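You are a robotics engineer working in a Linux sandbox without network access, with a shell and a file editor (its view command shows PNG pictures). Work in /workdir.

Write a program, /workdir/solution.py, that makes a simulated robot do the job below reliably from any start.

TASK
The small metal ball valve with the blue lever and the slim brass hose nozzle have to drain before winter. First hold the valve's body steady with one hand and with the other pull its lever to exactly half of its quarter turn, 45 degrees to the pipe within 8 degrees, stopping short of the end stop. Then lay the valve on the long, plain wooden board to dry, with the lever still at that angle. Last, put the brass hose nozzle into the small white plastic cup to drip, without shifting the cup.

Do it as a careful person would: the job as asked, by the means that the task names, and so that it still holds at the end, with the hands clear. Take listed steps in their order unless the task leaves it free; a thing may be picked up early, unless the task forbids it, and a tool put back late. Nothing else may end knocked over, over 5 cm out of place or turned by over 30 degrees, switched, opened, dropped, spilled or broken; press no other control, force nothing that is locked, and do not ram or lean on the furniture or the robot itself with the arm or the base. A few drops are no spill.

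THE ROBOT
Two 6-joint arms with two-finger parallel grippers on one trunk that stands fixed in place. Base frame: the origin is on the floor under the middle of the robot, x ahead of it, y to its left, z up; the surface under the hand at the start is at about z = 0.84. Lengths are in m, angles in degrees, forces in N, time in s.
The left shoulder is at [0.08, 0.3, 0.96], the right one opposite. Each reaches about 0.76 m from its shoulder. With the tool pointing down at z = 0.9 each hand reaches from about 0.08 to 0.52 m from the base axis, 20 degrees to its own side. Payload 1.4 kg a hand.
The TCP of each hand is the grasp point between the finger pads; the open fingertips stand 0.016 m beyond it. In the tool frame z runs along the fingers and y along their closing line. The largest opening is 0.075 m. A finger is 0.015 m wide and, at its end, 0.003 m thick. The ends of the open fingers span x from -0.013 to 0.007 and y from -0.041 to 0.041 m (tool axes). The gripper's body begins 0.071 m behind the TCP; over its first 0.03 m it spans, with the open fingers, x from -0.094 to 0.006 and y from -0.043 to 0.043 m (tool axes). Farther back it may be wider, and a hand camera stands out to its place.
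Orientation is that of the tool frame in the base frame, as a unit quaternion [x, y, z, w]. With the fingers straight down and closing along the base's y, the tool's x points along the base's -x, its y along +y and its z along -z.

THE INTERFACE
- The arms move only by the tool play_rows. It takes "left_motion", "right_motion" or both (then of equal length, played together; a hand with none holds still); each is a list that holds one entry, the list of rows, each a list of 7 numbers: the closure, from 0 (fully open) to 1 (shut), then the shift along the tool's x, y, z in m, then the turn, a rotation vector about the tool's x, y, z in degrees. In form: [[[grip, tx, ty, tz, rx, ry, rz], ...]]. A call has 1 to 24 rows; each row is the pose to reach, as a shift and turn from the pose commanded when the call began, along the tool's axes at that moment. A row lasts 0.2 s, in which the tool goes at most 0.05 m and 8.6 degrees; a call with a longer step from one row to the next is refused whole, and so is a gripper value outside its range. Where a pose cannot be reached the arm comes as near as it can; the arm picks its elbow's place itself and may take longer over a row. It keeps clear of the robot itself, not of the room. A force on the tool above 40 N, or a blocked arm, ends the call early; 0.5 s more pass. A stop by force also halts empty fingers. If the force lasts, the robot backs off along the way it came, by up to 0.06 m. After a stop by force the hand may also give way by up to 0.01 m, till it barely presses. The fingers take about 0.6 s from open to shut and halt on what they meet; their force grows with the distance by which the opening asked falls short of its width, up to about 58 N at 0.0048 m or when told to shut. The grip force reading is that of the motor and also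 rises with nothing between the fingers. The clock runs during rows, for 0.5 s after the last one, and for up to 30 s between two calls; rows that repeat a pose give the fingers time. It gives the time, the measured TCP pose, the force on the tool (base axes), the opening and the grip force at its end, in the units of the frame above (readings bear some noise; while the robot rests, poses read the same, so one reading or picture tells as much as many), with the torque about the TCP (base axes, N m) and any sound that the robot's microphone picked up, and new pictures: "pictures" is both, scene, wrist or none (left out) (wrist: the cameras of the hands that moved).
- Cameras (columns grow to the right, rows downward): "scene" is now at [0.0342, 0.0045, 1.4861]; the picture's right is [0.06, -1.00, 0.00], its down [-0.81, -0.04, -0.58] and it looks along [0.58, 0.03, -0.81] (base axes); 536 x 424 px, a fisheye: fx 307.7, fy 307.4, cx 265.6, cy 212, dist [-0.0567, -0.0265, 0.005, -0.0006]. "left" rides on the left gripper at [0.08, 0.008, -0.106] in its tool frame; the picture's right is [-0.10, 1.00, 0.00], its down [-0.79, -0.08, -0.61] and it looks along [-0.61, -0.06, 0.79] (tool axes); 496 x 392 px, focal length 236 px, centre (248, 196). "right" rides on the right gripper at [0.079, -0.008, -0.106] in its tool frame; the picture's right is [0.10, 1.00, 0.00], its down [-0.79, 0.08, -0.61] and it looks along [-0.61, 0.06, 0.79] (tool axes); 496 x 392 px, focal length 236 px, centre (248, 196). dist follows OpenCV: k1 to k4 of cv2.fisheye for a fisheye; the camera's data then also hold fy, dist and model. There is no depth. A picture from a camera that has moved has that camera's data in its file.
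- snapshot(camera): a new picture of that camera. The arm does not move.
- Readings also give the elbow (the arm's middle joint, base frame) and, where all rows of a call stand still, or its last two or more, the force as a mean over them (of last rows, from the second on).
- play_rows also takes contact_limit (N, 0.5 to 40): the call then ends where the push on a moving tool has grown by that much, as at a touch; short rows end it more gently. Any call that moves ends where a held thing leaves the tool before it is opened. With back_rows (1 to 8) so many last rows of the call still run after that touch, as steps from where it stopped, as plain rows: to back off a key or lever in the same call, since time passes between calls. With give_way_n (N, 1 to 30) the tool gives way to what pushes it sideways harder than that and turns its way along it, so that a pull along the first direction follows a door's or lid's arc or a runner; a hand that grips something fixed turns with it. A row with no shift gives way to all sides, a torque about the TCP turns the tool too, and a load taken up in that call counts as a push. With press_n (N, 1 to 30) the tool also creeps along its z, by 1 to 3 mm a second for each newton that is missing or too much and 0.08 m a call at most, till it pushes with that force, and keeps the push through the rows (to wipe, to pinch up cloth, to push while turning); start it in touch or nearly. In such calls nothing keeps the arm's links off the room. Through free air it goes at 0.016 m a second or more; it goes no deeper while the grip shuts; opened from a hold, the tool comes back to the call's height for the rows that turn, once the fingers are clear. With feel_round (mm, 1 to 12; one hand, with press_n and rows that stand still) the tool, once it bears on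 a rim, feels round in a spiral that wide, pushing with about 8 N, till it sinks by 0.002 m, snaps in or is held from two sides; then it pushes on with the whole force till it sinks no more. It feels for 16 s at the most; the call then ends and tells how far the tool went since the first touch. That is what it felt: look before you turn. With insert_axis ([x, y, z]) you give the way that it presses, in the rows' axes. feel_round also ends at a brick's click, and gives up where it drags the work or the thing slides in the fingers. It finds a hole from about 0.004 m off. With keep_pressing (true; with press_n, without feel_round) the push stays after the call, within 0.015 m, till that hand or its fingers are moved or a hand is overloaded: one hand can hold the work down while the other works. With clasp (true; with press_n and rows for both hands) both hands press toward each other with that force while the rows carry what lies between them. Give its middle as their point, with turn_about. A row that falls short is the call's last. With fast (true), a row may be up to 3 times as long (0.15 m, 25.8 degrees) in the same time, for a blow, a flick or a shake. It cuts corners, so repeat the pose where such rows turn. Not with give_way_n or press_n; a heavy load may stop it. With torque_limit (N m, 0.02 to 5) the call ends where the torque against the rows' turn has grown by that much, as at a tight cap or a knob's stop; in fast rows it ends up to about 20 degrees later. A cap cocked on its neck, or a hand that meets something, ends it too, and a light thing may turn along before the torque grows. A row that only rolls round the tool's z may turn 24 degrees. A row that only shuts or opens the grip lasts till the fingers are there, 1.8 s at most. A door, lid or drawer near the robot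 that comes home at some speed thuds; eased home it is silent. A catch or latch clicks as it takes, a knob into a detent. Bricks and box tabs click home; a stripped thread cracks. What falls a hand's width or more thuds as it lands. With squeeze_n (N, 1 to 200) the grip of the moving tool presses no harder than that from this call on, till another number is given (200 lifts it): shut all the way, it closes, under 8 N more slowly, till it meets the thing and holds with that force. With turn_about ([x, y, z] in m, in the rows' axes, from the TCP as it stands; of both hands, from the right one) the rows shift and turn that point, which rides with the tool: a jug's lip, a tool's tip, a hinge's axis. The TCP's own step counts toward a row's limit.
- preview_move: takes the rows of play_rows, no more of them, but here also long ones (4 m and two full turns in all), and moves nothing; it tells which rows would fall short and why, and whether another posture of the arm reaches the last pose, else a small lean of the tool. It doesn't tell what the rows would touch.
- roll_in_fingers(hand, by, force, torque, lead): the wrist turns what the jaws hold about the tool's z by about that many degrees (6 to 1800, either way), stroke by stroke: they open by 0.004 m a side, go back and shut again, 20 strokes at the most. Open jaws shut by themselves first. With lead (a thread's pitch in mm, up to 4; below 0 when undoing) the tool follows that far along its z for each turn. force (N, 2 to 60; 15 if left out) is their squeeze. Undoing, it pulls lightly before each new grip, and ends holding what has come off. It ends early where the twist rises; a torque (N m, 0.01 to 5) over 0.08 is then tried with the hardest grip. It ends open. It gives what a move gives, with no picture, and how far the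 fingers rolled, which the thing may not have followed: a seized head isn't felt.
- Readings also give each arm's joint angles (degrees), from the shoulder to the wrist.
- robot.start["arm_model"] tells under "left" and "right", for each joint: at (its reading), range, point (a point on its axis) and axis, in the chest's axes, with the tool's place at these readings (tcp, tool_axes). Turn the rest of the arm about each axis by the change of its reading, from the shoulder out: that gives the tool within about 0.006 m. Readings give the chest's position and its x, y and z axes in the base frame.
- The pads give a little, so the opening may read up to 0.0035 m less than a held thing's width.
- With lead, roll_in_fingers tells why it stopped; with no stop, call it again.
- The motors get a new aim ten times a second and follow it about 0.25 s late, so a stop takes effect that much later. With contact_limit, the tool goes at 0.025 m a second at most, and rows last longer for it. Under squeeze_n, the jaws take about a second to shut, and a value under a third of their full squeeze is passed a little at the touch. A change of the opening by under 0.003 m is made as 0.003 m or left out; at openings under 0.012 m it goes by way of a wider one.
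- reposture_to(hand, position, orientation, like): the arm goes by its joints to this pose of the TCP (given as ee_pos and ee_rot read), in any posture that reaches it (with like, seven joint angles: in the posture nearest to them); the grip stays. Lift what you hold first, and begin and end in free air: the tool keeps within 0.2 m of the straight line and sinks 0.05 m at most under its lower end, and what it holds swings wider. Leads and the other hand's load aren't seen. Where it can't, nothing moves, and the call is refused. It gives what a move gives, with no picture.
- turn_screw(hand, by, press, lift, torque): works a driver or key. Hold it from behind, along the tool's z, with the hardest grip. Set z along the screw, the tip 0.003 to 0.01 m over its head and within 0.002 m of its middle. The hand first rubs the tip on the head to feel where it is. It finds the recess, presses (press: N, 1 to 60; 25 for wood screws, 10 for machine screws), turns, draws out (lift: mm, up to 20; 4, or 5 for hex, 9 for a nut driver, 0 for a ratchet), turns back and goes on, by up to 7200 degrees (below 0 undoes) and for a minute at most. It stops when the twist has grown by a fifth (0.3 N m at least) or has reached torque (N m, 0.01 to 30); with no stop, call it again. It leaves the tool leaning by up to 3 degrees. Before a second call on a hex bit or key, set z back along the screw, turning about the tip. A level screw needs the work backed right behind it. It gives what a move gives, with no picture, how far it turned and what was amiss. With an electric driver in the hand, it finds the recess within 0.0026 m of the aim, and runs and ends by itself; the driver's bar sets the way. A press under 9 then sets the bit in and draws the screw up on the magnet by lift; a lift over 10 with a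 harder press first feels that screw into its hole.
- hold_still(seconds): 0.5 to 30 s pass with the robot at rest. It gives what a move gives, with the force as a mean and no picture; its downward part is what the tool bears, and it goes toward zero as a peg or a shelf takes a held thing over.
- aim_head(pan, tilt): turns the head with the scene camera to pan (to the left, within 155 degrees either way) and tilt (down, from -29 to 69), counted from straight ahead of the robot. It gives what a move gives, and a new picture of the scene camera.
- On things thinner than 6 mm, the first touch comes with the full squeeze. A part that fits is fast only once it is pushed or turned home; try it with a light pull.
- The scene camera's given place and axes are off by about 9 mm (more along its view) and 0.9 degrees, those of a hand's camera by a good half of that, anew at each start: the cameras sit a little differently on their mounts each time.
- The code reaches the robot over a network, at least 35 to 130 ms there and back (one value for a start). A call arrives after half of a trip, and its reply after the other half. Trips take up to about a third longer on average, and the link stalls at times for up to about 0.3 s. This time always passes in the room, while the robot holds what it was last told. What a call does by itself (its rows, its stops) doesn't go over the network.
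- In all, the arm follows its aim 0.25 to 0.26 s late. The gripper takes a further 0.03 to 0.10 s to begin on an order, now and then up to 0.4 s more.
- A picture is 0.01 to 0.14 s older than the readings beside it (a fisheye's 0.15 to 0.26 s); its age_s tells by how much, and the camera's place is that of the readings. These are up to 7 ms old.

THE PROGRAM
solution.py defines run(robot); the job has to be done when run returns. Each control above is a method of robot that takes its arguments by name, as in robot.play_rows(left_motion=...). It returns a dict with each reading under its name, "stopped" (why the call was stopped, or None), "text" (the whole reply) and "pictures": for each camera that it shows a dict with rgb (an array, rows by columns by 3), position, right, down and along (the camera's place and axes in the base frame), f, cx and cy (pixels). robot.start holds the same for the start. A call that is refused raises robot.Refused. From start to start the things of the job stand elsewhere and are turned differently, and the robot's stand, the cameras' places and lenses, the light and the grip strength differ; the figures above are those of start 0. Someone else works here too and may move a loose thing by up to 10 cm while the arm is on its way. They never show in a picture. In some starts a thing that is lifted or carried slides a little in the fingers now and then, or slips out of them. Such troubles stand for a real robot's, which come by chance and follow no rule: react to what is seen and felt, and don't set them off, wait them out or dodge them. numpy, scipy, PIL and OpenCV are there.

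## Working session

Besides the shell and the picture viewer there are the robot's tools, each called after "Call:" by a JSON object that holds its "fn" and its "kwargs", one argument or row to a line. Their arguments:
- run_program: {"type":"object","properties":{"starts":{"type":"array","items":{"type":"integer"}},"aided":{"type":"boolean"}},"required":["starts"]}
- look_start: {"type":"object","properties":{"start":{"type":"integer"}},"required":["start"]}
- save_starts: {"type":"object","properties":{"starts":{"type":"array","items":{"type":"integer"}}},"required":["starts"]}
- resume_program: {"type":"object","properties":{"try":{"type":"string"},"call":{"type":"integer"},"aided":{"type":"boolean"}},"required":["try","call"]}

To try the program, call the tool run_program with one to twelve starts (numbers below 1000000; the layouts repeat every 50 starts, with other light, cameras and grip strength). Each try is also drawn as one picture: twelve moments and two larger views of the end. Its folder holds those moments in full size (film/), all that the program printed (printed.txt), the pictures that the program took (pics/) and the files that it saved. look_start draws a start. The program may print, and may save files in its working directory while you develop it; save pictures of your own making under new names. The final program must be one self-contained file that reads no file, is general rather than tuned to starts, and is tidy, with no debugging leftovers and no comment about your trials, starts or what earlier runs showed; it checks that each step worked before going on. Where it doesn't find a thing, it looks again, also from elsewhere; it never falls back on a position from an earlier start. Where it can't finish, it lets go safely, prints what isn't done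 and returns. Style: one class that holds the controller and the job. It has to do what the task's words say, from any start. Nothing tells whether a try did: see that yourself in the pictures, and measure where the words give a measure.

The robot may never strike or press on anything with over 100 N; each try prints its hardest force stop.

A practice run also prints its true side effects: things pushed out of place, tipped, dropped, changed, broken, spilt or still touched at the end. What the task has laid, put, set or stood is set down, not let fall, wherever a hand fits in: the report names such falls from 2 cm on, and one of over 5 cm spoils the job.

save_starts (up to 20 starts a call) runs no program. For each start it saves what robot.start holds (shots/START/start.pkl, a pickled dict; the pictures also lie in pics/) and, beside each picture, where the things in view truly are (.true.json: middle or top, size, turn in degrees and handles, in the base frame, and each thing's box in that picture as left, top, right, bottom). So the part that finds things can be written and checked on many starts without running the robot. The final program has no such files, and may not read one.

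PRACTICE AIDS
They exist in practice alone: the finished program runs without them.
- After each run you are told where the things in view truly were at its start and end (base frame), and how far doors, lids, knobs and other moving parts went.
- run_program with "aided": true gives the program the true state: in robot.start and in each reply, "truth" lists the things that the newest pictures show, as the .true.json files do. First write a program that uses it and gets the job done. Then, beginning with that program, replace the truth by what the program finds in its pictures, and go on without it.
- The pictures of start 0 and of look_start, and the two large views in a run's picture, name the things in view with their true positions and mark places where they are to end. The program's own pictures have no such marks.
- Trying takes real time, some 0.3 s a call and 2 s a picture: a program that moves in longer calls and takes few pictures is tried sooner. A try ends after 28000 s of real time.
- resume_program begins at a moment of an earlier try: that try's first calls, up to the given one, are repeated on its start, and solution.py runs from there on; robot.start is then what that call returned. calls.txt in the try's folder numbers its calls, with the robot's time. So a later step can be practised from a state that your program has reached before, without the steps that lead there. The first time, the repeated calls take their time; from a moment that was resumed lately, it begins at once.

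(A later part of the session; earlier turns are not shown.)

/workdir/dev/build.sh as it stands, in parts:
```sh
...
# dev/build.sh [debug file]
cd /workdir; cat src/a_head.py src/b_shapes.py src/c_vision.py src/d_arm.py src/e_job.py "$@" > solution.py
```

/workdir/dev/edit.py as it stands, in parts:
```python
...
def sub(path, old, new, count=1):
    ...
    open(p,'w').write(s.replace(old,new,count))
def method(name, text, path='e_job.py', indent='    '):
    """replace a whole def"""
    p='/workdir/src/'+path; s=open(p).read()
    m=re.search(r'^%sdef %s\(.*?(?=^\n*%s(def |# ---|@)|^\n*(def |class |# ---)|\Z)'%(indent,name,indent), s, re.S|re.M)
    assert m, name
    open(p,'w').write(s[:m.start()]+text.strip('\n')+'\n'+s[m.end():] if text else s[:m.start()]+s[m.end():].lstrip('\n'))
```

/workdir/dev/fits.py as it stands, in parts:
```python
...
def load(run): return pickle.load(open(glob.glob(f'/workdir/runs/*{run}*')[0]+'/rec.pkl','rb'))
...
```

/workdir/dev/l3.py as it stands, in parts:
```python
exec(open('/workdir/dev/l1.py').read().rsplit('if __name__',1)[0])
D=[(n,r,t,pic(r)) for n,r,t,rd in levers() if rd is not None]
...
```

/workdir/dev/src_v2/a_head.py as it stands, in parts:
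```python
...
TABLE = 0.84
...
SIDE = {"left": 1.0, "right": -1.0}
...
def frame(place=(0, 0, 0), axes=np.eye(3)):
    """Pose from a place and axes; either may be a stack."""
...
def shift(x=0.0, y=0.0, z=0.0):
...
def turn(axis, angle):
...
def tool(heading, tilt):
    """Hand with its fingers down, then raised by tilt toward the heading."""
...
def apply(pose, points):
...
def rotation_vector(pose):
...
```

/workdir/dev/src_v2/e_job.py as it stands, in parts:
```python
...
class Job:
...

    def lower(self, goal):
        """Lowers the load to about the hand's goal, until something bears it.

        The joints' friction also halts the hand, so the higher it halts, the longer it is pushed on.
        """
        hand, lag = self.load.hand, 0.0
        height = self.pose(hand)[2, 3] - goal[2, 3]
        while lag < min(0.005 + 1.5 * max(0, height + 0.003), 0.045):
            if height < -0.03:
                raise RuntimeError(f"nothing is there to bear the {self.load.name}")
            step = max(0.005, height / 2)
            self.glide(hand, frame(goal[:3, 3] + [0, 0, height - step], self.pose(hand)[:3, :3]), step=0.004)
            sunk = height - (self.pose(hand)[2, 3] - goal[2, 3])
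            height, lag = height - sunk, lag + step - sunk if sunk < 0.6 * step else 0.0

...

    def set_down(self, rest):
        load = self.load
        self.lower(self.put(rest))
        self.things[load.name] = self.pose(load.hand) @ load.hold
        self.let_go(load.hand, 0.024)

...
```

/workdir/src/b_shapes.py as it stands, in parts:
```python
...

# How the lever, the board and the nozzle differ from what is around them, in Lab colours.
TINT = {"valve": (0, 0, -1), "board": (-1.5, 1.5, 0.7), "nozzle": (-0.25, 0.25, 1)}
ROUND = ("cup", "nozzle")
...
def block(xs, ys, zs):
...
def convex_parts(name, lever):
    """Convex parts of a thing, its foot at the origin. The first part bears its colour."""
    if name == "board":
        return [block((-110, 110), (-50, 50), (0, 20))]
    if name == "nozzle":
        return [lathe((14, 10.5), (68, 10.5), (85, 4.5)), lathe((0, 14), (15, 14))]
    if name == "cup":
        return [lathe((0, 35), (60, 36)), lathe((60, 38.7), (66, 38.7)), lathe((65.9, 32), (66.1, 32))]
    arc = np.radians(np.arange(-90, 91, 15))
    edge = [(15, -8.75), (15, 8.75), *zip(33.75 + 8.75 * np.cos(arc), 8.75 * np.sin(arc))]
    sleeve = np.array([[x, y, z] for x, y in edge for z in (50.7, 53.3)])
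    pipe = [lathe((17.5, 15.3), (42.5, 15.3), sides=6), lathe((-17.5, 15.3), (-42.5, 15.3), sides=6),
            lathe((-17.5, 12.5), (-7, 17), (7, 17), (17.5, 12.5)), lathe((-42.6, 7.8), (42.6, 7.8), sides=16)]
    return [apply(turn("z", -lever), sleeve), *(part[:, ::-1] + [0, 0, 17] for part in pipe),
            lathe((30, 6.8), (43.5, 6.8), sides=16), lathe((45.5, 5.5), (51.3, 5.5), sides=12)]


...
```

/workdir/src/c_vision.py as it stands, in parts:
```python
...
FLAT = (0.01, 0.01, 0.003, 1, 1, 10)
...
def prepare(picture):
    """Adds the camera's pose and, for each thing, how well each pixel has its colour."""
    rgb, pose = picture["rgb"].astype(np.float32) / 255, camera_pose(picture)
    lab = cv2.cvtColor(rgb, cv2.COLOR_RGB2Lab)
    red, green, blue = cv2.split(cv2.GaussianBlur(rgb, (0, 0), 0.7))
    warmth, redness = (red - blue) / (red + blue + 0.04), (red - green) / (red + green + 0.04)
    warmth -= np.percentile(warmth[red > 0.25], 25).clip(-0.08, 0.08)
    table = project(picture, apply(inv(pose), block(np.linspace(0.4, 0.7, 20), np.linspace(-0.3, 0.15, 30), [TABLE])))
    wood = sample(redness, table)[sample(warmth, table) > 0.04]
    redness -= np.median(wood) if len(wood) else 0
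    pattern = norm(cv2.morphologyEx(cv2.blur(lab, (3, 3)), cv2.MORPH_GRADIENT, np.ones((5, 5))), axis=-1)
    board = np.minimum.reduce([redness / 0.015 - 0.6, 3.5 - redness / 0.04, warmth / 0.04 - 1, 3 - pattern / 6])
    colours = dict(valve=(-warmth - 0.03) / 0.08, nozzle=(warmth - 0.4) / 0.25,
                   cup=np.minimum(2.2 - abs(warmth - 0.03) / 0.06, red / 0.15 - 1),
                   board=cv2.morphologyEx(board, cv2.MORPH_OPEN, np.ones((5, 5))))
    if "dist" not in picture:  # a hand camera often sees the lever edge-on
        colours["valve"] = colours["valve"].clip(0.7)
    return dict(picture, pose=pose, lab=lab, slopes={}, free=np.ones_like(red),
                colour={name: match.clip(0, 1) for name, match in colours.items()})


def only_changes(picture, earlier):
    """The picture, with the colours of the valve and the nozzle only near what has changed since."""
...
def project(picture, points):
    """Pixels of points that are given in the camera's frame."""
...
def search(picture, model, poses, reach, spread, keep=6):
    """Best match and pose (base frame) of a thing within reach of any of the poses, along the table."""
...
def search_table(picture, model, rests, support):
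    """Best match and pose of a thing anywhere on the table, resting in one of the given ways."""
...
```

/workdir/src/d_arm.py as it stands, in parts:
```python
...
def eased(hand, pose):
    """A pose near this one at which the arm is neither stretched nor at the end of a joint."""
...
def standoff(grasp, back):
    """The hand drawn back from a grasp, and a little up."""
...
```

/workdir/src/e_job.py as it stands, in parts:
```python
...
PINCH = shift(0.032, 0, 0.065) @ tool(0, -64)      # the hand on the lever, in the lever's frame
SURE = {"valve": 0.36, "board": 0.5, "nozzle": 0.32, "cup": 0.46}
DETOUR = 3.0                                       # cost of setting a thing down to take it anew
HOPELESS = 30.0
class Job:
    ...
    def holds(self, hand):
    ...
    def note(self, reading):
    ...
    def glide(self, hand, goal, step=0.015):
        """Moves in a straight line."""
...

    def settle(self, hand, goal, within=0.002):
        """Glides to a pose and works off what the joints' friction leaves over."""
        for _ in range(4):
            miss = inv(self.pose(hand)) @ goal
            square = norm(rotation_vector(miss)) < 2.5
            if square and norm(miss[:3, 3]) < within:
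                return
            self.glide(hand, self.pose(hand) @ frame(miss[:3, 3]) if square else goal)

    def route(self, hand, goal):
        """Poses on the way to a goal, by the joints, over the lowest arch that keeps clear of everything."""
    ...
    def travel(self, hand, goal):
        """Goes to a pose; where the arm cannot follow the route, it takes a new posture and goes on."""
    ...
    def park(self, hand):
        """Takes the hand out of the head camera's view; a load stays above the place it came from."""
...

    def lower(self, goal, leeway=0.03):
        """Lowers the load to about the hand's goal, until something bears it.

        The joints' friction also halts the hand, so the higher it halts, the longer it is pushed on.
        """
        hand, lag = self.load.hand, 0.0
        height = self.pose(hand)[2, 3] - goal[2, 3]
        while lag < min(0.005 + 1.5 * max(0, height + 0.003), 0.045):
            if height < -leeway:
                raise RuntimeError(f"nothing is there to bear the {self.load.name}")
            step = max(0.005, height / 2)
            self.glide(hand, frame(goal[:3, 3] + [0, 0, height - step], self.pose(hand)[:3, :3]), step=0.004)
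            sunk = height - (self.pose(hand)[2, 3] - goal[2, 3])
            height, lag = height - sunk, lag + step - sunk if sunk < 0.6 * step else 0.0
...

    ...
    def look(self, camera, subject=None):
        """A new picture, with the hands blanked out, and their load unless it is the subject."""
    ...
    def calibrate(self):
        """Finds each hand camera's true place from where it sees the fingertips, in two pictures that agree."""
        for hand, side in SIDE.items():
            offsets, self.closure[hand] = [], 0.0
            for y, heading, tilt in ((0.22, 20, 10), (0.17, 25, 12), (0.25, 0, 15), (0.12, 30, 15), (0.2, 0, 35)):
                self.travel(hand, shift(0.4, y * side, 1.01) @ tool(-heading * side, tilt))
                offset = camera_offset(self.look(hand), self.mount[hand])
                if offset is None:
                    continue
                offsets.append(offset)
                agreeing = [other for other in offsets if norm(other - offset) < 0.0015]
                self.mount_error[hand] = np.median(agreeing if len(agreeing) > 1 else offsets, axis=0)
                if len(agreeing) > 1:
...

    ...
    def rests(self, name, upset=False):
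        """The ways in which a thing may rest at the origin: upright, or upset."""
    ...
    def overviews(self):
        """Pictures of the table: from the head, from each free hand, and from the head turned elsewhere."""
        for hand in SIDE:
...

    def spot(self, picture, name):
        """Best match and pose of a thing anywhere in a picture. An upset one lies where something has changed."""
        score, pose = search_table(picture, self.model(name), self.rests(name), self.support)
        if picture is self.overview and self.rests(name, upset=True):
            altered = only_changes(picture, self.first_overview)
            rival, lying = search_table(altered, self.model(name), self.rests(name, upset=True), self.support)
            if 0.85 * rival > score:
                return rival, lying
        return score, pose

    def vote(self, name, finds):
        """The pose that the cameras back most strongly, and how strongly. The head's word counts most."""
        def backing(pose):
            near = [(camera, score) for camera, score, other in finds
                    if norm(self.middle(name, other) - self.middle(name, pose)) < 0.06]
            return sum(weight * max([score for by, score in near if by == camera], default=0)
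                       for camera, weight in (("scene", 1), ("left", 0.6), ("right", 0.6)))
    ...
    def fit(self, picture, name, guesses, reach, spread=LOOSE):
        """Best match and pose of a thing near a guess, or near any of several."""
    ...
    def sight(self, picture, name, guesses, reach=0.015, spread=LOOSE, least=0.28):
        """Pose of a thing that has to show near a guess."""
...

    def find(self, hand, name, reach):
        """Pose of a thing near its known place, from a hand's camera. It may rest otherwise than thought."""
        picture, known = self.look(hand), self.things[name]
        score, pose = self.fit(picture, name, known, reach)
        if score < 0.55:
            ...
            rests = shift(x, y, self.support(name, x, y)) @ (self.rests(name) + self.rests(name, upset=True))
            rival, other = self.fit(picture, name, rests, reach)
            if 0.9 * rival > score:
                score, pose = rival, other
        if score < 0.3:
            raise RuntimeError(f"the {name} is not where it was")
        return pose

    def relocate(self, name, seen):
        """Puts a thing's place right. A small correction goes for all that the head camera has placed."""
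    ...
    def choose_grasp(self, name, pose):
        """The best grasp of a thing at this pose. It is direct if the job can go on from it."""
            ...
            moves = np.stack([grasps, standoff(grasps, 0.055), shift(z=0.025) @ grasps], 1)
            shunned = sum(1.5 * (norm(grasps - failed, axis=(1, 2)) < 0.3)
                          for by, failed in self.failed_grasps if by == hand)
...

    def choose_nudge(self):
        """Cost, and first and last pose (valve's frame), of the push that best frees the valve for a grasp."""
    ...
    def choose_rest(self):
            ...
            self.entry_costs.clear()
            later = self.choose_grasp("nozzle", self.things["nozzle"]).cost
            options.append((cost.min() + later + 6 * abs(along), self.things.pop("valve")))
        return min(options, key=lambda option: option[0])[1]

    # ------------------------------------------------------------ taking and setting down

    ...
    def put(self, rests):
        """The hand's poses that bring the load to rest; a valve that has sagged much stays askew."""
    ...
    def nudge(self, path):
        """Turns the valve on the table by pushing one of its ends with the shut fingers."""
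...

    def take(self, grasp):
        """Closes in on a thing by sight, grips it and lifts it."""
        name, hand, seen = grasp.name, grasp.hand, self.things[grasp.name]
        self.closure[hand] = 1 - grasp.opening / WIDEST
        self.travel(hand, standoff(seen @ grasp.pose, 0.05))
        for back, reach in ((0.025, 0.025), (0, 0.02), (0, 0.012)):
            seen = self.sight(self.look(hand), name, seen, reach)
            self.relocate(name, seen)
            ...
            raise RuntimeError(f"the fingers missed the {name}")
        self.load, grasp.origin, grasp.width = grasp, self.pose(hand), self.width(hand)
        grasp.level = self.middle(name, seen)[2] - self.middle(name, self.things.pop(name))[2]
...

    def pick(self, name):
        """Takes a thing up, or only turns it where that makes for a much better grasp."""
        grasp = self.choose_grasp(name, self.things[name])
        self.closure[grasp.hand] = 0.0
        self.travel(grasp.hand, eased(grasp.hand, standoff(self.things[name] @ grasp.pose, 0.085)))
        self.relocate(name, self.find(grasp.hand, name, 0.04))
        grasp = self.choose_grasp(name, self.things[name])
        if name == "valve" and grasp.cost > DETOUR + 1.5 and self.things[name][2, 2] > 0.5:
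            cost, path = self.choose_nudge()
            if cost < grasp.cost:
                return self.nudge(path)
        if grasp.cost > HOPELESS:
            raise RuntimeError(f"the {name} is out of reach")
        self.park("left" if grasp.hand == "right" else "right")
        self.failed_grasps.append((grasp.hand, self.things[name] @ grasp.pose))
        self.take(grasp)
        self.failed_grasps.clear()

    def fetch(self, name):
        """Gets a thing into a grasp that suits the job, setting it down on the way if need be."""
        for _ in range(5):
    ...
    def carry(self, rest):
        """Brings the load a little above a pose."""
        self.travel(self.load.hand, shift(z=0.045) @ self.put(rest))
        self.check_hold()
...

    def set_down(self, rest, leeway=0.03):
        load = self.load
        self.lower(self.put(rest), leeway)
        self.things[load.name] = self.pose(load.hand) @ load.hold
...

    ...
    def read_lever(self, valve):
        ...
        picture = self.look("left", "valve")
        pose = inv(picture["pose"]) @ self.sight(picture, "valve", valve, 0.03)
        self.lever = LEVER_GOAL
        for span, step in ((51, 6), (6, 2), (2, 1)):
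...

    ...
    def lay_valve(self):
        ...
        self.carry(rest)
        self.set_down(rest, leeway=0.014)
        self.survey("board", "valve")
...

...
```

```bash
cd /workdir; cat > /tmp/ed3.py <<'E'
import sys; sys.path.insert(0,'/workdir/dev')
from edit import *
J='e_job.py'
sub('b_shapes.py','[(15, -8.75), (15, 8.75), *zip(33.75 + 8.75 * np.cos(arc), 8.75 * np.sin(arc))]','[(14.3, -8), (14.3, 8), *zip(34 + 8 * np.cos(arc), 8 * np.sin(arc))]')
sub('b_shapes.py','(50.7, 53.3)','(49.2, 51.6)')
sub('b_shapes.py','How the lever, the board and the nozzle differ','How the lever and the nozzle differ')
sub('b_shapes.py',' "board": (-1.5, 1.5, 0.7),','')
sub('c_vision.py','''    board = np.minimum.reduce([redness / 0.015 - 0.6, 3.5 - redness / 0.04, warmth / 0.04 - 1, 3 - pattern / 6])
''','''    board = np.minimum.reduce([(redness / 0.015 - 0.6).clip(0.52), 3.5 - redness / 0.04,
                               warmth / 0.04 - 1, 3 - pattern / 6])
''')
sub('c_vision.py','''    table = project(picture, apply(inv(pose), block(np.linspace(0.4, 0.7, 20), np.linspace(-0.3, 0.15, 30), [TABLE])))
''','''    table = block(np.linspace(0.4, 0.7, 20), np.linspace(-0.3, 0.15, 30), [TABLE])
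    table = project(picture, apply(inv(pose), table))
''')
sub(J,'"board": 0.5,','"board": 0.42,')
method('settle','''
    def settle(self, hand, goal, within=0.002):
        """Glides to a pose and works off what the joints' friction leaves over, asking less as it goes on."""
        for leniency in (1, 1, 1, 1.3, 1.7, 2, 2.5, 3):
            miss = inv(self.pose(hand)) @ goal
            square = norm(rotation_vector(miss)) < 2.5 * leniency
            if square and norm(miss[:3, 3]) < within * leniency:
                return
            self.glide(hand, self.pose(hand) @ frame(miss[:3, 3]) if square else goal)
''')
sub(J,'def lower(self, goal, leeway=0.03)','def lower(self, goal)'); sub(J,'height < -leeway','height < -0.035')
sub(J,'def set_down(self, rest, leeway=0.03)','def set_down(self, rest)'); sub(J,'self.put(rest), leeway)','self.put(rest))'); sub(J,'rest, leeway=0.014)','rest)')
sub(J,'''        for hand, side in SIDE.items():
            if not self.holds(hand):
                self.travel(hand, shift(0.4, 0.15 * side, 1.08) @ tool(-25 * side, 25))
                picture = self.look(hand)
                self.park(hand)
                yield hand, picture
        for pan, tilt in ((14, 36), (-14, 46)):
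            self.note(self.robot.aim_head(pan=pan, tilt=tilt))
            yield "scene", self.look("scene")
''','''        for hand, side in SIDE.items():
            self.note(self.robot.aim_head(pan=14 * side, tilt=36 - 6 * side))
            yield "scene", self.look("scene")
            if not self.load:
                self.travel(hand, shift(0.4, 0.15 * side, 1.08) @ tool(-25 * side, 25))
                picture = self.look(hand)
                self.park(hand)
                yield hand, picture
''')
sub(J,'"""Pictures of the table: from the head, from each free hand, and from the head turned elsewhere."""','"""Pictures of the table: from the head, then in turns from the head aimed elsewhere and from a hand."""')
method('spot','''
    def spot(self, picture, name):
        """Best match and pose of a thing anywhere in a picture."""
        model = self.model(name)
        score, pose = search_table(picture, model, self.rests(name), self.support)
        rival, other, known = 0.0, None, self.things.get(name)
        if name in ("board", "cup"):  # they do not get far
            if known is not None and norm((pose - known)[:2, 3]) > 0.13:
                rival, other = search(picture, model, known @ turn("z", range(-30, 31, 6)), 0.1, FLAT)
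                rival *= 1.3
        elif picture is self.overview and score < 1.3 * SURE[name]:  # what is upset lies where something has changed
            altered = only_changes(picture, self.first_overview)
            rival, other = search_table(altered, model, self.rests(name, upset=True), self.support)
            rival *= 0.9
        return (rival, other) if rival > score else (score, pose)
''')
sub(J,'''1.5 * (norm(grasps - failed, axis=(1, 2)) < 0.3)''','''1.5 * (norm((grasps - failed) * [1, 1, 1, 8], axis=(1, 2)) < 0.35)''')
sub(J,'''    def take(self, grasp):
        """Closes in on a thing by sight, grips it and lifts it."""
        name, hand, seen = grasp.name, grasp.hand, self.things[grasp.name]
''','''    def take(self, grasp, seen):
        """Closes in on a thing by sight, grips it and lifts it."""
        name, hand = grasp.name, grasp.hand
        self.failed_grasps.append((hand, self.things[name] @ grasp.pose))
''')
sub(J,'seen = self.sight(self.look(hand), name, seen, reach)','seen = self.sight(self.look(hand), name, seen, reach, least=0.35)')
sub(J,'''        self.load, grasp.origin,''','''        self.failed_grasps.clear()
        self.load, grasp.origin,''')
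method('pick','''
    def pick(self, name):
        """Takes a thing up, or only turns it where that makes for a much better grasp."""
        grasp = self.choose_grasp(name, self.things[name])
        hand, self.closure[grasp.hand] = grasp.hand, 0.0
        self.travel(hand, eased(hand, standoff(self.things[name] @ grasp.pose, 0.085)))
        seen = self.find(hand, name)
        self.relocate(name, seen)
        grasp = self.choose_grasp(name, self.things[name])
        if name == "valve" and grasp.cost > DETOUR + 1.5 and self.things[name][2, 2] > 0.5:
            cost, path = self.choose_nudge()
            if cost < grasp.cost:
                return self.nudge(path)
        if grasp.cost > HOPELESS:
            raise RuntimeError(f"the {name} is out of reach")
        if grasp.hand != hand:
            self.park(hand)
            seen = self.things[name]
        self.take(grasp, seen)
''')
sub(J,'def find(self, hand, name, reach)','def find(self, hand, name)')
sub(J,'''self.fit(picture, name, known, reach)''','''self.fit(picture, name, shift(z=[-0.004, 0.016]) @ known, 0.04)''')
sub(J,'''self.fit(picture, name, rests, reach)''','''self.fit(picture, name, shift(z=0.006) @ rests, 0.04)''')
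sub(J,'''        if score < 0.3:
            raise''','''        if score < 0.35:
            raise''')
sub(J,'''        pose = inv(picture["pose"]) @ self.sight(picture, "valve", valve, 0.03)
''','''        sagged = valve @ inv(self.load.hold) @ turn("y", (-8, 0, 10, 20)) @ self.load.hold
        pose = inv(picture["pose"]) @ self.sight(picture, "valve", sagged, 0.03)
''')
sub(J,'''        return min(options, key=lambda option: option[0])[1]

    # ------------------------------------------------------------ taking''','''        return min(options, key=lambda option: option[0])[1]

    # ------------------------------------------------------------ taking''')
sub(J,'''            later = self.choose_grasp("nozzle", self.things["nozzle"]).cost
''','''            later = min(self.choose_grasp("nozzle", self.things["nozzle"]).cost, 10)
''')
E
python3 /tmp/ed3.py && dev/build.sh dev/dbg.py && python3 -c "import solution" && rm -f log.txt; sed -n '20,60p' runs/026_start22/log.txt | grep -v "^ *\. " | cut -c1-140; sed -n '95,106p' runs/026_start22/log.txt | cut -c1-140; sed -n '204,215p' runs/026_start13/log.txt | cut -c1-200
```

```text
  board[500 92 840|28 0 0] valve[649 -119 840|-70 0 0] nozzle[613 -41 840|0 0 0] cup[704 13 840|0 0 0]
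  > pick valve t=16 #14
    choose_grasp <valve right c18.55 o75 D [-31 0 21|-145 52 180]>
    travel r [574 -58 939|145 52 180] miss [-2, -2, 10] clear 9 #15
    fit4 valve 0.56 [653 -137 841|-70 -1 3] d [3, -18, 1]
    = find [653 -137 841|-70 -1 3]
    head_error [-0.003, 0.018, 0.0] [652 -137 840|-70 0 0]
    choose_grasp <valve right c14.68 o75 D [-31 0 21|-145 52 180]>
    = choose_nudge (5.074 arr)
    > nudge arr t=24 #16
      travel r [602 -121 923|-140 42 -180] miss [-2, 2, -13] clear 13 #17
      fit5 valve 0.72 [649 -133 839|-68 1 2] d [-3, 3, -1]
      settle r [598 -119 861|-139 44 179] miss [-2, -1, -2] clear 2 #20
      fit6 valve 0.64 [653 -132 839|-69 1 2] d [4, 1, 0]
      settle r [602 -118 861|-140 44 179] miss [0, -1, 2] clear 4 #23
         TRUE ball valve ([0.659, -0.133, 0.862], -124.0, 0)
  > survey valve t=39 #26
    travel r [330 -360 1030|180 10 180] miss [2, 4, 6] clear 178 #27
    fit7 valve 0.49 [663 -134 840|-124 0 0] d [-7, 26, 0]
    fit8 valve 0.41 [641 -130 861|-102 0 -105] d [-12, 27, 0]
  board[503 74 840|28 0 0] valve[663 -134 840|-124 0 0] nozzle[617 -59 840|0 0 0] cup[707 -4 840|0 0 0]
  > pick valve t=44 #29
    choose_grasp <valve right c3.12 o75 - [31 0 21|-5 44 180]>
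    travel r [609 -206 948|-129 44 -180] miss [-7, -7, 2] clear 67 #30
    fit9 valve 0.58 [662 -127 838|-125 1 -1] d [-1, 7, -2]
    = find [662 -127 838|-125 1 -1]
    head_error [-0.002, 0.011, 0.0] [662 -127 840|-125 0 0]
    choose_grasp <valve right c3.12 o75 - [31 0 21|-5 44 180]>
    > take <valve right c3.12 o75 - [31 0 21|-5 44 180]> t=57 #31
      travel r [622 -179 912|-130 44 -180] miss [2, 1, 3] clear 25 #32
      fit10 valve 0.59 [662 -127 838|-125 2 -1] d [0, 0, -2]
      head_error [-0.002, 0.011, 0.0] [662 -127 840|-125 0 0]
      settle r [633 -167 875|-131 46 179] miss [2, 1, 6] clear 19 #37
      fit11 valve 0.56 [663 -127 838|-126 1 0] d [0, 0, 0]
      head_error [-0.002, 0.011, 0.0] [662 -127 840|-126 0 0]
      settle r [644 -152 859|-131 45 180] miss [-1, -1, 1] clear 2 #39
      fit12 valve 0.56 [662 -128 839|-127 2 0] d [0, -2, 1]
      head_error [-0.002, 0.013, 0.0] [662 -129 840|-127 0 0]
      settle r [644 -153 860|-132 46 179] miss [-4, 0, -3] clear 0 #44
         TRUE ball valve ([0.661, -0.134, 0.862], -132.0, 0)
      grip r 0.0258
    choose_grasp <valve right c0.43 o75 D [-31 0 21|-165 24 -180]>
    travel r [468 -104 965|110 23 173] miss [1, -4, -7] clear 46 #64
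    fit17 valve 0.53 [456 -185 840|-83 0 1] d [-5, -4, 0]
    fit18 valve 0.53 [456 -185 841|-83 0 1] d [-5, -4, 0]
    = find [456 -185 840|-83 0 1]
    head_error [0.003, 0.017, 0.0] [456 -185 840|-83 0 0]
    choose_grasp <valve right c0.42 o75 D [-31 0 21|-165 24 -180]>
    > take <valve right c0.42 o75 D [-31 0 21|-165 24 -180]> t=136 #65
         TRUE ball valve ([0.427, -0.268, 0.862], -70.0, 0)
      travel r [445 -135 922|112 24 180] miss [1, 2, 4] clear 27 #66
      fit19 valve 0.09 [438 -208 848|-81 1 1] d [-18, -23, 8]
      ! drain_valve/pick/take: RuntimeError('the valve is not where it was')
      settle r [434 74 908|-134 38 179] miss [1, 0, 2] clear 19 #128
      fit41 valve 0.54 [464 106 867|46 2 2] d [-1, -2, 1]
      head_error [-0.016, -0.014, 0.0] [465 106 840|46 0 0]
      settle r [443 84 889|-135 38 178] miss [1, 1, 0] clear 20 #132
      fit42 valve 0.55 [463 108 868|47 0 3] d [0, 1, 0]
      head_error [-0.016, -0.015, 0.0] [465 107 840|47 0 0]
      settle r [443 85 889|-136 40 176] miss [-1, -2, -3] clear 19 #137
         TRUE ball valve ([0.465, 0.103, 0.883], 48.0, 2)
      grip r 0.0257
      ~ STOP stopped in row 7 (right hand): the held thing left the tool; the commanded pose is now the measured one
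         TRUE ball valve ([0.455, 0.095, 0.882], 49.0, 0)
      ! drain_valve/pick/take: RuntimeError('the valve slipped')
```

Call:
{"fn": "run_program", "kwargs": {
  "starts": [4,7,8,10],
  "aided": true
}}

```text
start 4: the program ran to its end; ended at 247 s after 189 calls; force stops 0; side effects: none; picture: runs/027_start4/film.png
truly, at the start (base frame, m): ball valve middle [0.545, -0.069, 0.862], turned 50.0 degrees; ball valve lever middle [0.555, -0.057, 0.888], turned to 0.0 degrees (shut 90.0, open 0.0); oak shelf board middle [0.428, 0.065, 0.85], turned -172.0 degrees; hose nozzle middle [0.738, -0.109, 0.882], turned -158.0 degrees; mixing cup middle [0.62, 0.061, 0.873], turned -25.0 degrees; chore list middle [0.485, -0.38, 0.84], its own corners [[0.534, -0.306, 0.84], [0.424, -0.315, 0.84], [0.436, -0.455, 0.84], [0.546, -0.445, 0.84]], 100% lying open; tin of paste wax middle [0.68, -0.36, 0.853], turned 90.0 degrees; sanding block middle [0.69, -0.2, 0.855], turned 90.0 degrees; wheel cloth middle [0.627, -0.547, 0.843], its own corners [[0.696, -0.622, 0.844], [0.699, -0.483, 0.843], [0.561, -0.475, 0.845], [0.558, -0.614, 0.843]], 100% lying open
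truly, at the end (base frame, m): ball valve middle [0.428, 0.066, 0.882], turned 8.0 degrees; ball valve lever middle [0.44, 0.057, 0.908], turned to 43.5 degrees (shut 90.0, open 0.0); oak shelf board middle [0.428, 0.065, 0.85], turned -172.0 degrees; hose nozzle middle [0.594, 0.039, 0.887], turned -148.0 degrees; mixing cup middle [0.585, 0.03, 0.873], turned -14.0 degrees; chore list middle [0.485, -0.38, 0.84], its own corners [[0.534, -0.306, 0.84], [0.424, -0.315, 0.84], [0.436, -0.455, 0.84], [0.546, -0.445, 0.84]], 100% lying open; trailer hubcap middle [0.39, -0.65, 0.853], turned -90.0 degrees; tin of paste wax middle [0.68, -0.36, 0.853], turned 90.0 degrees; wheel cloth middle [0.627, -0.547, 0.843], its own corners [[0.696, -0.622, 0.844], [0.699, -0.483, 0.843], [0.561, -0.475, 0.845], [0.558, -0.614, 0.843]], 100% lying open; sanding block middle [0.69, -0.2, 0.855], turned 90.0 degrees
truly, parts that move: ball valve lever turns from 90 (shut) to 0 (open) degrees: 0 at the start, 0 to 43.5 on the way, 43.5 at the end; second garage door section turns from -4 (shut) to 100 (open) degrees: 0 at the start, 0 to 0 on the way, 0 at the end
Done.

start 7: the program ran to its end; ended at 250 s after 163 calls; force stops 0; side effects: none; picture: runs/027_start7/film.png
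truly, at the start (base frame, m): ball valve middle [0.59, -0.078, 0.862], turned -145.0 degrees; ball valve lever middle [0.578, -0.087, 0.888], turned to 0.0 degrees (shut 90.0, open 0.0); oak shelf board middle [0.442, 0.145, 0.85], turned 94.0 degrees; hose nozzle middle [0.577, 0.022, 0.882], turned 159.0 degrees; mixing cup middle [0.572, 0.205, 0.873], turned -4.0 degrees; chore list middle [0.585, -0.28, 0.84], its own corners [[0.634, -0.206, 0.84], [0.524, -0.215, 0.84], [0.536, -0.355, 0.84], [0.646, -0.345, 0.84]], 100% lying open; trailer hubcap middle [0.49, -0.55, 0.853], turned -90.0 degrees; wheel cloth middle [0.727, -0.447, 0.843], its own corners [[0.796, -0.522, 0.844], [0.799, -0.383, 0.843], [0.661, -0.375, 0.845], [0.658, -0.514, 0.843]], 100% lying open; tin of paste wax middle [0.78, -0.26, 0.853], turned 90.0 degrees; waxing brush middle [0.741, 0.107, 0.882], turned 90.0 degrees; sanding block middle [0.79, -0.1, 0.855], turned 90.0 degrees
truly, at the end (base frame, m): ball valve middle [0.454, 0.094, 0.882], turned 51.0 degrees; ball valve lever middle [0.468, 0.096, 0.908], turned to 45.3 degrees (shut 90.0, open 0.0); oak shelf board middle [0.442, 0.145, 0.85], turned 94.0 degrees; hose nozzle middle [0.575, 0.205, 0.887], turned 92.0 degrees; mixing cup middle [0.573, 0.205, 0.873], turned -4.0 degrees; trailer hubcap middle [0.49, -0.55, 0.853], turned -90.0 degrees; chore list middle [0.585, -0.28, 0.84], its own corners [[0.634, -0.206, 0.84], [0.524, -0.215, 0.84], [0.536, -0.355, 0.84], [0.646, -0.345, 0.84]], 100% lying open; wheel cloth middle [0.727, -0.447, 0.843], its own corners [[0.796, -0.522, 0.844], [0.799, -0.383, 0.843], [0.661, -0.375, 0.845], [0.658, -0.514, 0.843]], 100% lying open
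truly, parts that move: ball valve lever turns from 90 (shut) to 0 (open) degrees: 0 at the start, 0 to 45.3 on the way, 45.3 at the end
Done.

start 8: the program ran to its end; ended at 258 s after 167 calls; force stops 0; side effects: none; picture: runs/027_start8/film.png
truly, at the start (base frame, m): ball valve middle [0.655, -0.067, 0.862], turned -112.0 degrees; ball valve lever middle [0.65, -0.081, 0.888], turned to 0.0 degrees (shut 90.0, open 0.0); oak shelf board middle [0.475, 0.099, 0.85], turned 98.0 degrees; hose nozzle middle [0.63, 0.136, 0.882], turned -107.0 degrees; mixing cup middle [0.623, 0.046, 0.873], turned 150.0 degrees; chore list middle [0.585, -0.28, 0.84], its own corners [[0.634, -0.206, 0.84], [0.524, -0.215, 0.84], [0.536, -0.355, 0.84], [0.646, -0.345, 0.84]], 100% lying open; trailer hubcap middle [0.49, -0.55, 0.853], turned -90.0 degrees; wheel cloth middle [0.727, -0.447, 0.843], its own corners [[0.796, -0.522, 0.844], [0.799, -0.383, 0.843], [0.661, -0.375, 0.845], [0.658, -0.514, 0.843]], 100% lying open; tin of paste wax middle [0.78, -0.26, 0.853], turned 90.0 degrees; sanding block middle [0.79, -0.1, 0.855], turned 90.0 degrees
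truly, at the end (base frame, m): ball valve middle [0.479, 0.055, 0.882], turned 51.0 degrees; ball valve lever middle [0.494, 0.057, 0.908], turned to 44.1 degrees (shut 90.0, open 0.0); oak shelf board middle [0.475, 0.099, 0.85], turned 98.0 degrees; hose nozzle middle [0.63, 0.037, 0.887], turned -98.0 degrees; mixing cup middle [0.628, 0.038, 0.873], turned 152.0 degrees; trailer hubcap middle [0.49, -0.55, 0.853], turned -90.0 degrees; chore list middle [0.585, -0.28, 0.84], its own corners [[0.634, -0.206, 0.84], [0.524, -0.215, 0.84], [0.536, -0.355, 0.84], [0.646, -0.345, 0.84]], 100% lying open; wheel cloth middle [0.727, -0.447, 0.843], its own corners [[0.796, -0.522, 0.844], [0.799, -0.383, 0.843], [0.661, -0.375, 0.845], [0.658, -0.514, 0.843]], 100% lying open
truly, parts that move: ball valve lever turns from 90 (shut) to 0 (open) degrees: 0 at the start, 0 to 44.1 on the way, 44.1 at the end
Done.

start 10: the program ran to its end; ended at 215 s after 136 calls; force stops 4, the hardest at 40 N; side effects: none; picture: runs/027_start10/film.png
truly, at the start (base frame, m): ball valve middle [0.528, -0.04, 0.862], turned 81.0 degrees; ball valve lever middle [0.53, -0.025, 0.888], turned to 0.0 degrees (shut 90.0, open 0.0); oak shelf board middle [0.453, 0.141, 0.85], turned -71.0 degrees; hose nozzle middle [0.702, 0.117, 0.882], turned -81.0 degrees; mixing cup middle [0.621, 0.075, 0.873], turned -77.0 degrees; chore list middle [0.585, -0.23, 0.84], its own corners [[0.634, -0.156, 0.84], [0.524, -0.165, 0.84], [0.536, -0.305, 0.84], [0.646, -0.295, 0.84]], 100% lying open; trailer hubcap middle [0.49, -0.5, 0.853], turned -90.0 degrees; wheel cloth middle [0.727, -0.397, 0.843], its own corners [[0.796, -0.472, 0.844], [0.799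, -0.333, 0.843], [0.661, -0.325, 0.845], [0.658, -0.464, 0.843]], 100% lying open; tin of paste wax middle [0.78, -0.21, 0.853], turned 90.0 degrees; waxing brush middle [0.77, 0.116, 0.882], turned 90.0 degrees
truly, at the end (base frame, m): ball valve middle [0.44, 0.152, 0.882], turned 83.0 degrees; ball valve lever middle [0.451, 0.162, 0.908], turned to 37.2 degrees (shut 90.0, open 0.0); oak shelf board middle [0.444, 0.142, 0.85], turned -75.0 degrees; hose nozzle middle [0.625, 0.069, 0.887], turned -127.0 degrees; mixing cup middle [0.622, 0.074, 0.873], turned -77.0 degrees; trailer hubcap middle [0.49, -0.5, 0.853], turned -90.0 degrees; chore list middle [0.585, -0.23, 0.84], its own corners [[0.634, -0.156, 0.84], [0.524, -0.165, 0.84], [0.536, -0.305, 0.84], [0.646, -0.295, 0.84]], 100% lying open; wheel cloth middle [0.727, -0.397, 0.843], its own corners [[0.796, -0.472, 0.844], [0.799, -0.333, 0.843], [0.661, -0.325, 0.845], [0.658, -0.464, 0.843]], 100% lying open
truly, parts that move: ball valve lever turns from 90 (shut) to 0 (open) degrees: 0 at the start, 0 to 37.2 on the way, 37.2 at the end
Done.
```

```bash
cd /workdir; python3 dev/sum.py $(ls runs | tail -1 | cut -c1-3)
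```

```text
027_start10 Done. cup 1
   take:v,r,c0.00,o75,D 
   !33 pick/take: the valve is not where it was
   take:v,r,c0.00,o75,D h[-30 0 21|40 w26] L1/0.0 ~joint 4 at its end  ~~ STOP stopped in row 4 (lef 
   !95 set_lever/pull_lever/grip: a move was stopped: stopped in row 4 left hand: the force on the tool pas
   ~the arm can't take that pose ~~ STOP stopped in row 3 (lef 
   !104 recover: a move was stopped: stopped in row 3 left hand: the force on the tool passed its limit at 4
   ~the arm can't take that pose ~~ STOP stopped in row 4 (lef 
   !111 recover: a move was stopped: stopped in row 4 left hand: the force on the tool passed its limit at 4
   ~~ STOP stopped in row 2 (lef 
   !116 recover: a move was stopped: stopped in row 2 left hand: the force on the tool passed its limit at 4
   L42/37.2 h[-27 0 21|56 w26] rel(z0.883 t3) take:n,l,c0.60,o75,D h[0 0 63|59 w16] h[1 1 63|61 w16] rel(z0.888 t5)
027_start4 Done. cup 47
   take:v,r,c0.00,o75,D h[-30 0 17|40 w26] L0/0.0 L42/43.5 h[-32 0 18|40 w26] rel(z0.883 t3) take:n,r,c1.01,o75,D ~~ STOP stopped in row 2 (rig 
   !137 pick/take/settle: a move was stopped: stopped in row 2 right hand: the arm was blocked hand on somet
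   take:n,r,c1.01,o75,D ~~ STOP stopped in row 1 (rig 
   !166 pick/take/settle: a move was stopped: stopped in row 1 right hand: the arm was blocked hand on somet
   take:n,r,c11.31,o75,D ~~ STOP stopped in row 1 (rig 
   !198 pick/take/settle: a move was stopped: stopped in row 1 right hand: the arm was blocked hand on somet
   take:n,r,c14.23,o75,D h[-4 -3 60|71 w16] h[-16 -10 63|69 w16] ~the arm can't take that pose rel(z0.9 t11)
027_start7 Done. cup 1
   take:v,r,c3.00,o75,- h[31 0 16|41 w26] h[30 0 16|41 w26] rel(z0.865 t6) take:v,r,c0.43,o75,D h[-31 0 19|23 w26] L-2/0.0 L0/0.0 L1/0.2 L46/45.3 h[-29 0 18|27 w26] rel(z0.883 t3) take:n,l,c0.00,o75,D h[5 2 64|49 w15] h[5 3 64|49 w15] rel(z0.887 t3)
027_start8 Done. cup 9
   take:v,r,c3.30,o75,- h[33 0 21|43 w26] h[32 0 20|43 w26] rel(z0.863 t7) take:v,r,c0.54,o75,D h[-30 0 20|21 w26] L1/0.0 L42/44.1 h[-31 0 21|26 w26] rel(z0.883 t3) take:n,l,c0.07,o75,D 
   !196 pick/take: the fingers missed the nozzle
   take:n,l,c0.27,o75,D h[-2 7 64|53 w17] h[-2 6 64|53 w17] rel(z0.888 t4)
```

```bash
cd /workdir; sed -n '62,130p' runs/027_start10/log.txt | grep -v "^ *\. " | cut -c1-190
```

```text
      head_error [0.013, 0.003, 0.0] [430 -26 840|65 0 0]
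      settle r [417 -54 869|-112 43 -174] miss [1, -1, -1] clear 9 #34
         TRUE ball valve ([0.432, -0.035, 0.862], 60.0, 0)
      grip r 0.0257
         TRUE ball valve ([0.423, -0.04, 0.891], 60.0, 4)
      fit15 valve 0.47 [423 -33 878|65 1 -2] d [0, -1, 13]
      hold [-30 0 21|180 40 179] 0.0257
  > set_lever t=58 #37
    = choose_posture [530 58 926|90 -17 -76]
       TRUE ball valve ([0.528, 0.057, 0.916], 76.0, 66)
    travel r [510 28 922|-48 22 -90] miss [5, 4, 2] clear 28 #38
       TRUE ball valve ([0.523, 0.054, 0.912], 76.0, 66)
    settle r [510 28 922|-48 22 -90] miss [1, 0, -1] clear 25 #39
    travel l [424 168 986|-151 -4 -111] miss [2, 1, 6] clear 104 #40
    settle l [443 130 970|-151 -4 -111] miss [-5, 0, 0] clear 81 #41
    fit16 valve 0.60 [542 51 914|79 -11 -65] d [9, -4, 6]
    lever 1
    > pull_lever [542 52 914|79 -11 -65] 0 3 t=70 #42
      settle l [476 138 967|-159 -17 -112] miss [1, -2, -1] clear 74 #43
      settle l [483 111 956|-159 -17 -112] miss [-1, 0, -1] clear 61 #45
      fit17 valve 0.69 [539 51 908|79 -12 -63] d [-2, -2, -5]
      settle l [487 86 943|-158 -18 -114] miss [1, -1, 1] clear 50 #48
      fit18 valve 0.70 [538 50 909|80 -12 -63] d [-1, -1, 1]
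         TRUE ball valve ([0.523, 0.054, 0.911], 76.0, 66)
         TRUE ball valve ([0.522, 0.054, 0.911], 76.0, 66)
      settle l [486 85 945|-158 -18 -114] miss [-1, -1, 0] clear 50 #53
         TRUE ball valve ([0.522, 0.054, 0.91], 77.0, 66)
      grip l 0.0135
      ~ left hand out of reach, approached as far as the arm can: row 18 (row 18: joint 4 at its end (1 is at the shoulder); short by 0.003 m and 2.0 degrees)
         TRUE ball valve ([0.536, 0.034, 0.907], 71.0, 65)
         TRUE ball valve lever 37.1
      ~ STOP stopped in row 4 (left hand): the force on the tool passed its limit at 40 N (the readings are from after the stop); the commanded pose is now the measured one
         TRUE ball valve ([0.531, 0.037, 0.892], 70.0, 63)
      ! drain_valve/set_lever/pull_lever/grip: RuntimeError('a move was stopped: stopped in row 4 (left hand): the force on the tool passed its limit at 40 N (the readings are from after the
> recover t=87 #56
     TRUE ball valve ([0.53, 0.039, 0.892], 71.0, 63)
     TRUE ball valve ([0.529, 0.039, 0.891], 71.0, 63)
  grip l 0.0396
  ~ left hand out of reach, approached as far as the arm can: row 3 (row 3: the arm can't take that pose from this posture; short by 0.01 m and 0.0 degree
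  ~ STOP stopped in row 3 (left hand): the force on the tool passed its limit at 40 N (the readings are from after the stop); the commanded pose is now the measured one
     TRUE ball valve ([0.526, 0.037, 0.876], 71.0, 61)
     TRUE ball valve lever 37.2
  ! recover: RuntimeError('a move was stopped: stopped in row 3 (left hand): the force on the tool passed its limit at 40 N (the readings are from after the stop); the commanded pose is now 
> recover t=91 #59
     TRUE ball valve ([0.526, 0.036, 0.876], 71.0, 61)
  grip l 0.0396
  ~ left hand out of reach, approached as far as the arm can: row 3 (row 3: the arm can't take that pose from this posture; short by 0.006 m and 0.0 degre
  ~ STOP stopped in row 4 (left hand): the force on the tool passed its limit at 40 N (the readings are from after the stop); the commanded pose is now the measured one
     TRUE ball valve ([0.526, 0.036, 0.875], 71.0, 61)
  ! recover: RuntimeError('a move was stopped: stopped in row 4 (left hand): the force on the tool passed its limit at 40 N (the readings are from after the stop); the commanded pose is now 
> recover t=95 #62
  grip l 0.0396
  ~ STOP stopped in row 2 (left hand): the force on the tool passed its limit at 40 N (the readings are from after the stop); the commanded pose is now the measured one
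     TRUE ball valve ([0.526, 0.035, 0.874], 71.0, 60)
  ! recover: RuntimeError('a move was stopped: stopped in row 2 (left hand): the force on the tool passed its limit at 40 N (the readings are from after the stop); the commanded pose is now 
> drain_valve t=98 #65
  > survey board valve nozzle cup t=98 #65
       TRUE ball valve ([0.527, 0.035, 0.874], 71.0, 60)
    travel l [330 360 1030|180 10 180] miss [0, 1, 11] clear 183 #66
       TRUE ball valve ([0.421, -0.039, 0.916], 61.0, 16)
       TRUE oak shelf board ([0.444, 0.142, 0.85], -75.0, 0)
    travel r [418 -55 948|-111 43 -175] miss [-8, -6, -17] clear 63 #67
    fit19 board 0.65 [438 150 839|106 0 0] d [8, -10, -1]
    fit20 nozzle 0.33 [710 133 840|0 0 0] d [40, -27, 0]
    fit21 nozzle 0.27 [671 -443 856|-90 82 179] d [1, -1, 0]
    fit22 cup 0.71 [617 86 840|0 0 0] d [27, 6, 0]
  board[438 150 840|106 0 0] nozzle[710 133 840|0 0 0] cup[617 86 840|0 0 0]
  > set_lever t=107 #69
    = choose_posture [530 59 926|90 -17 -76]
```

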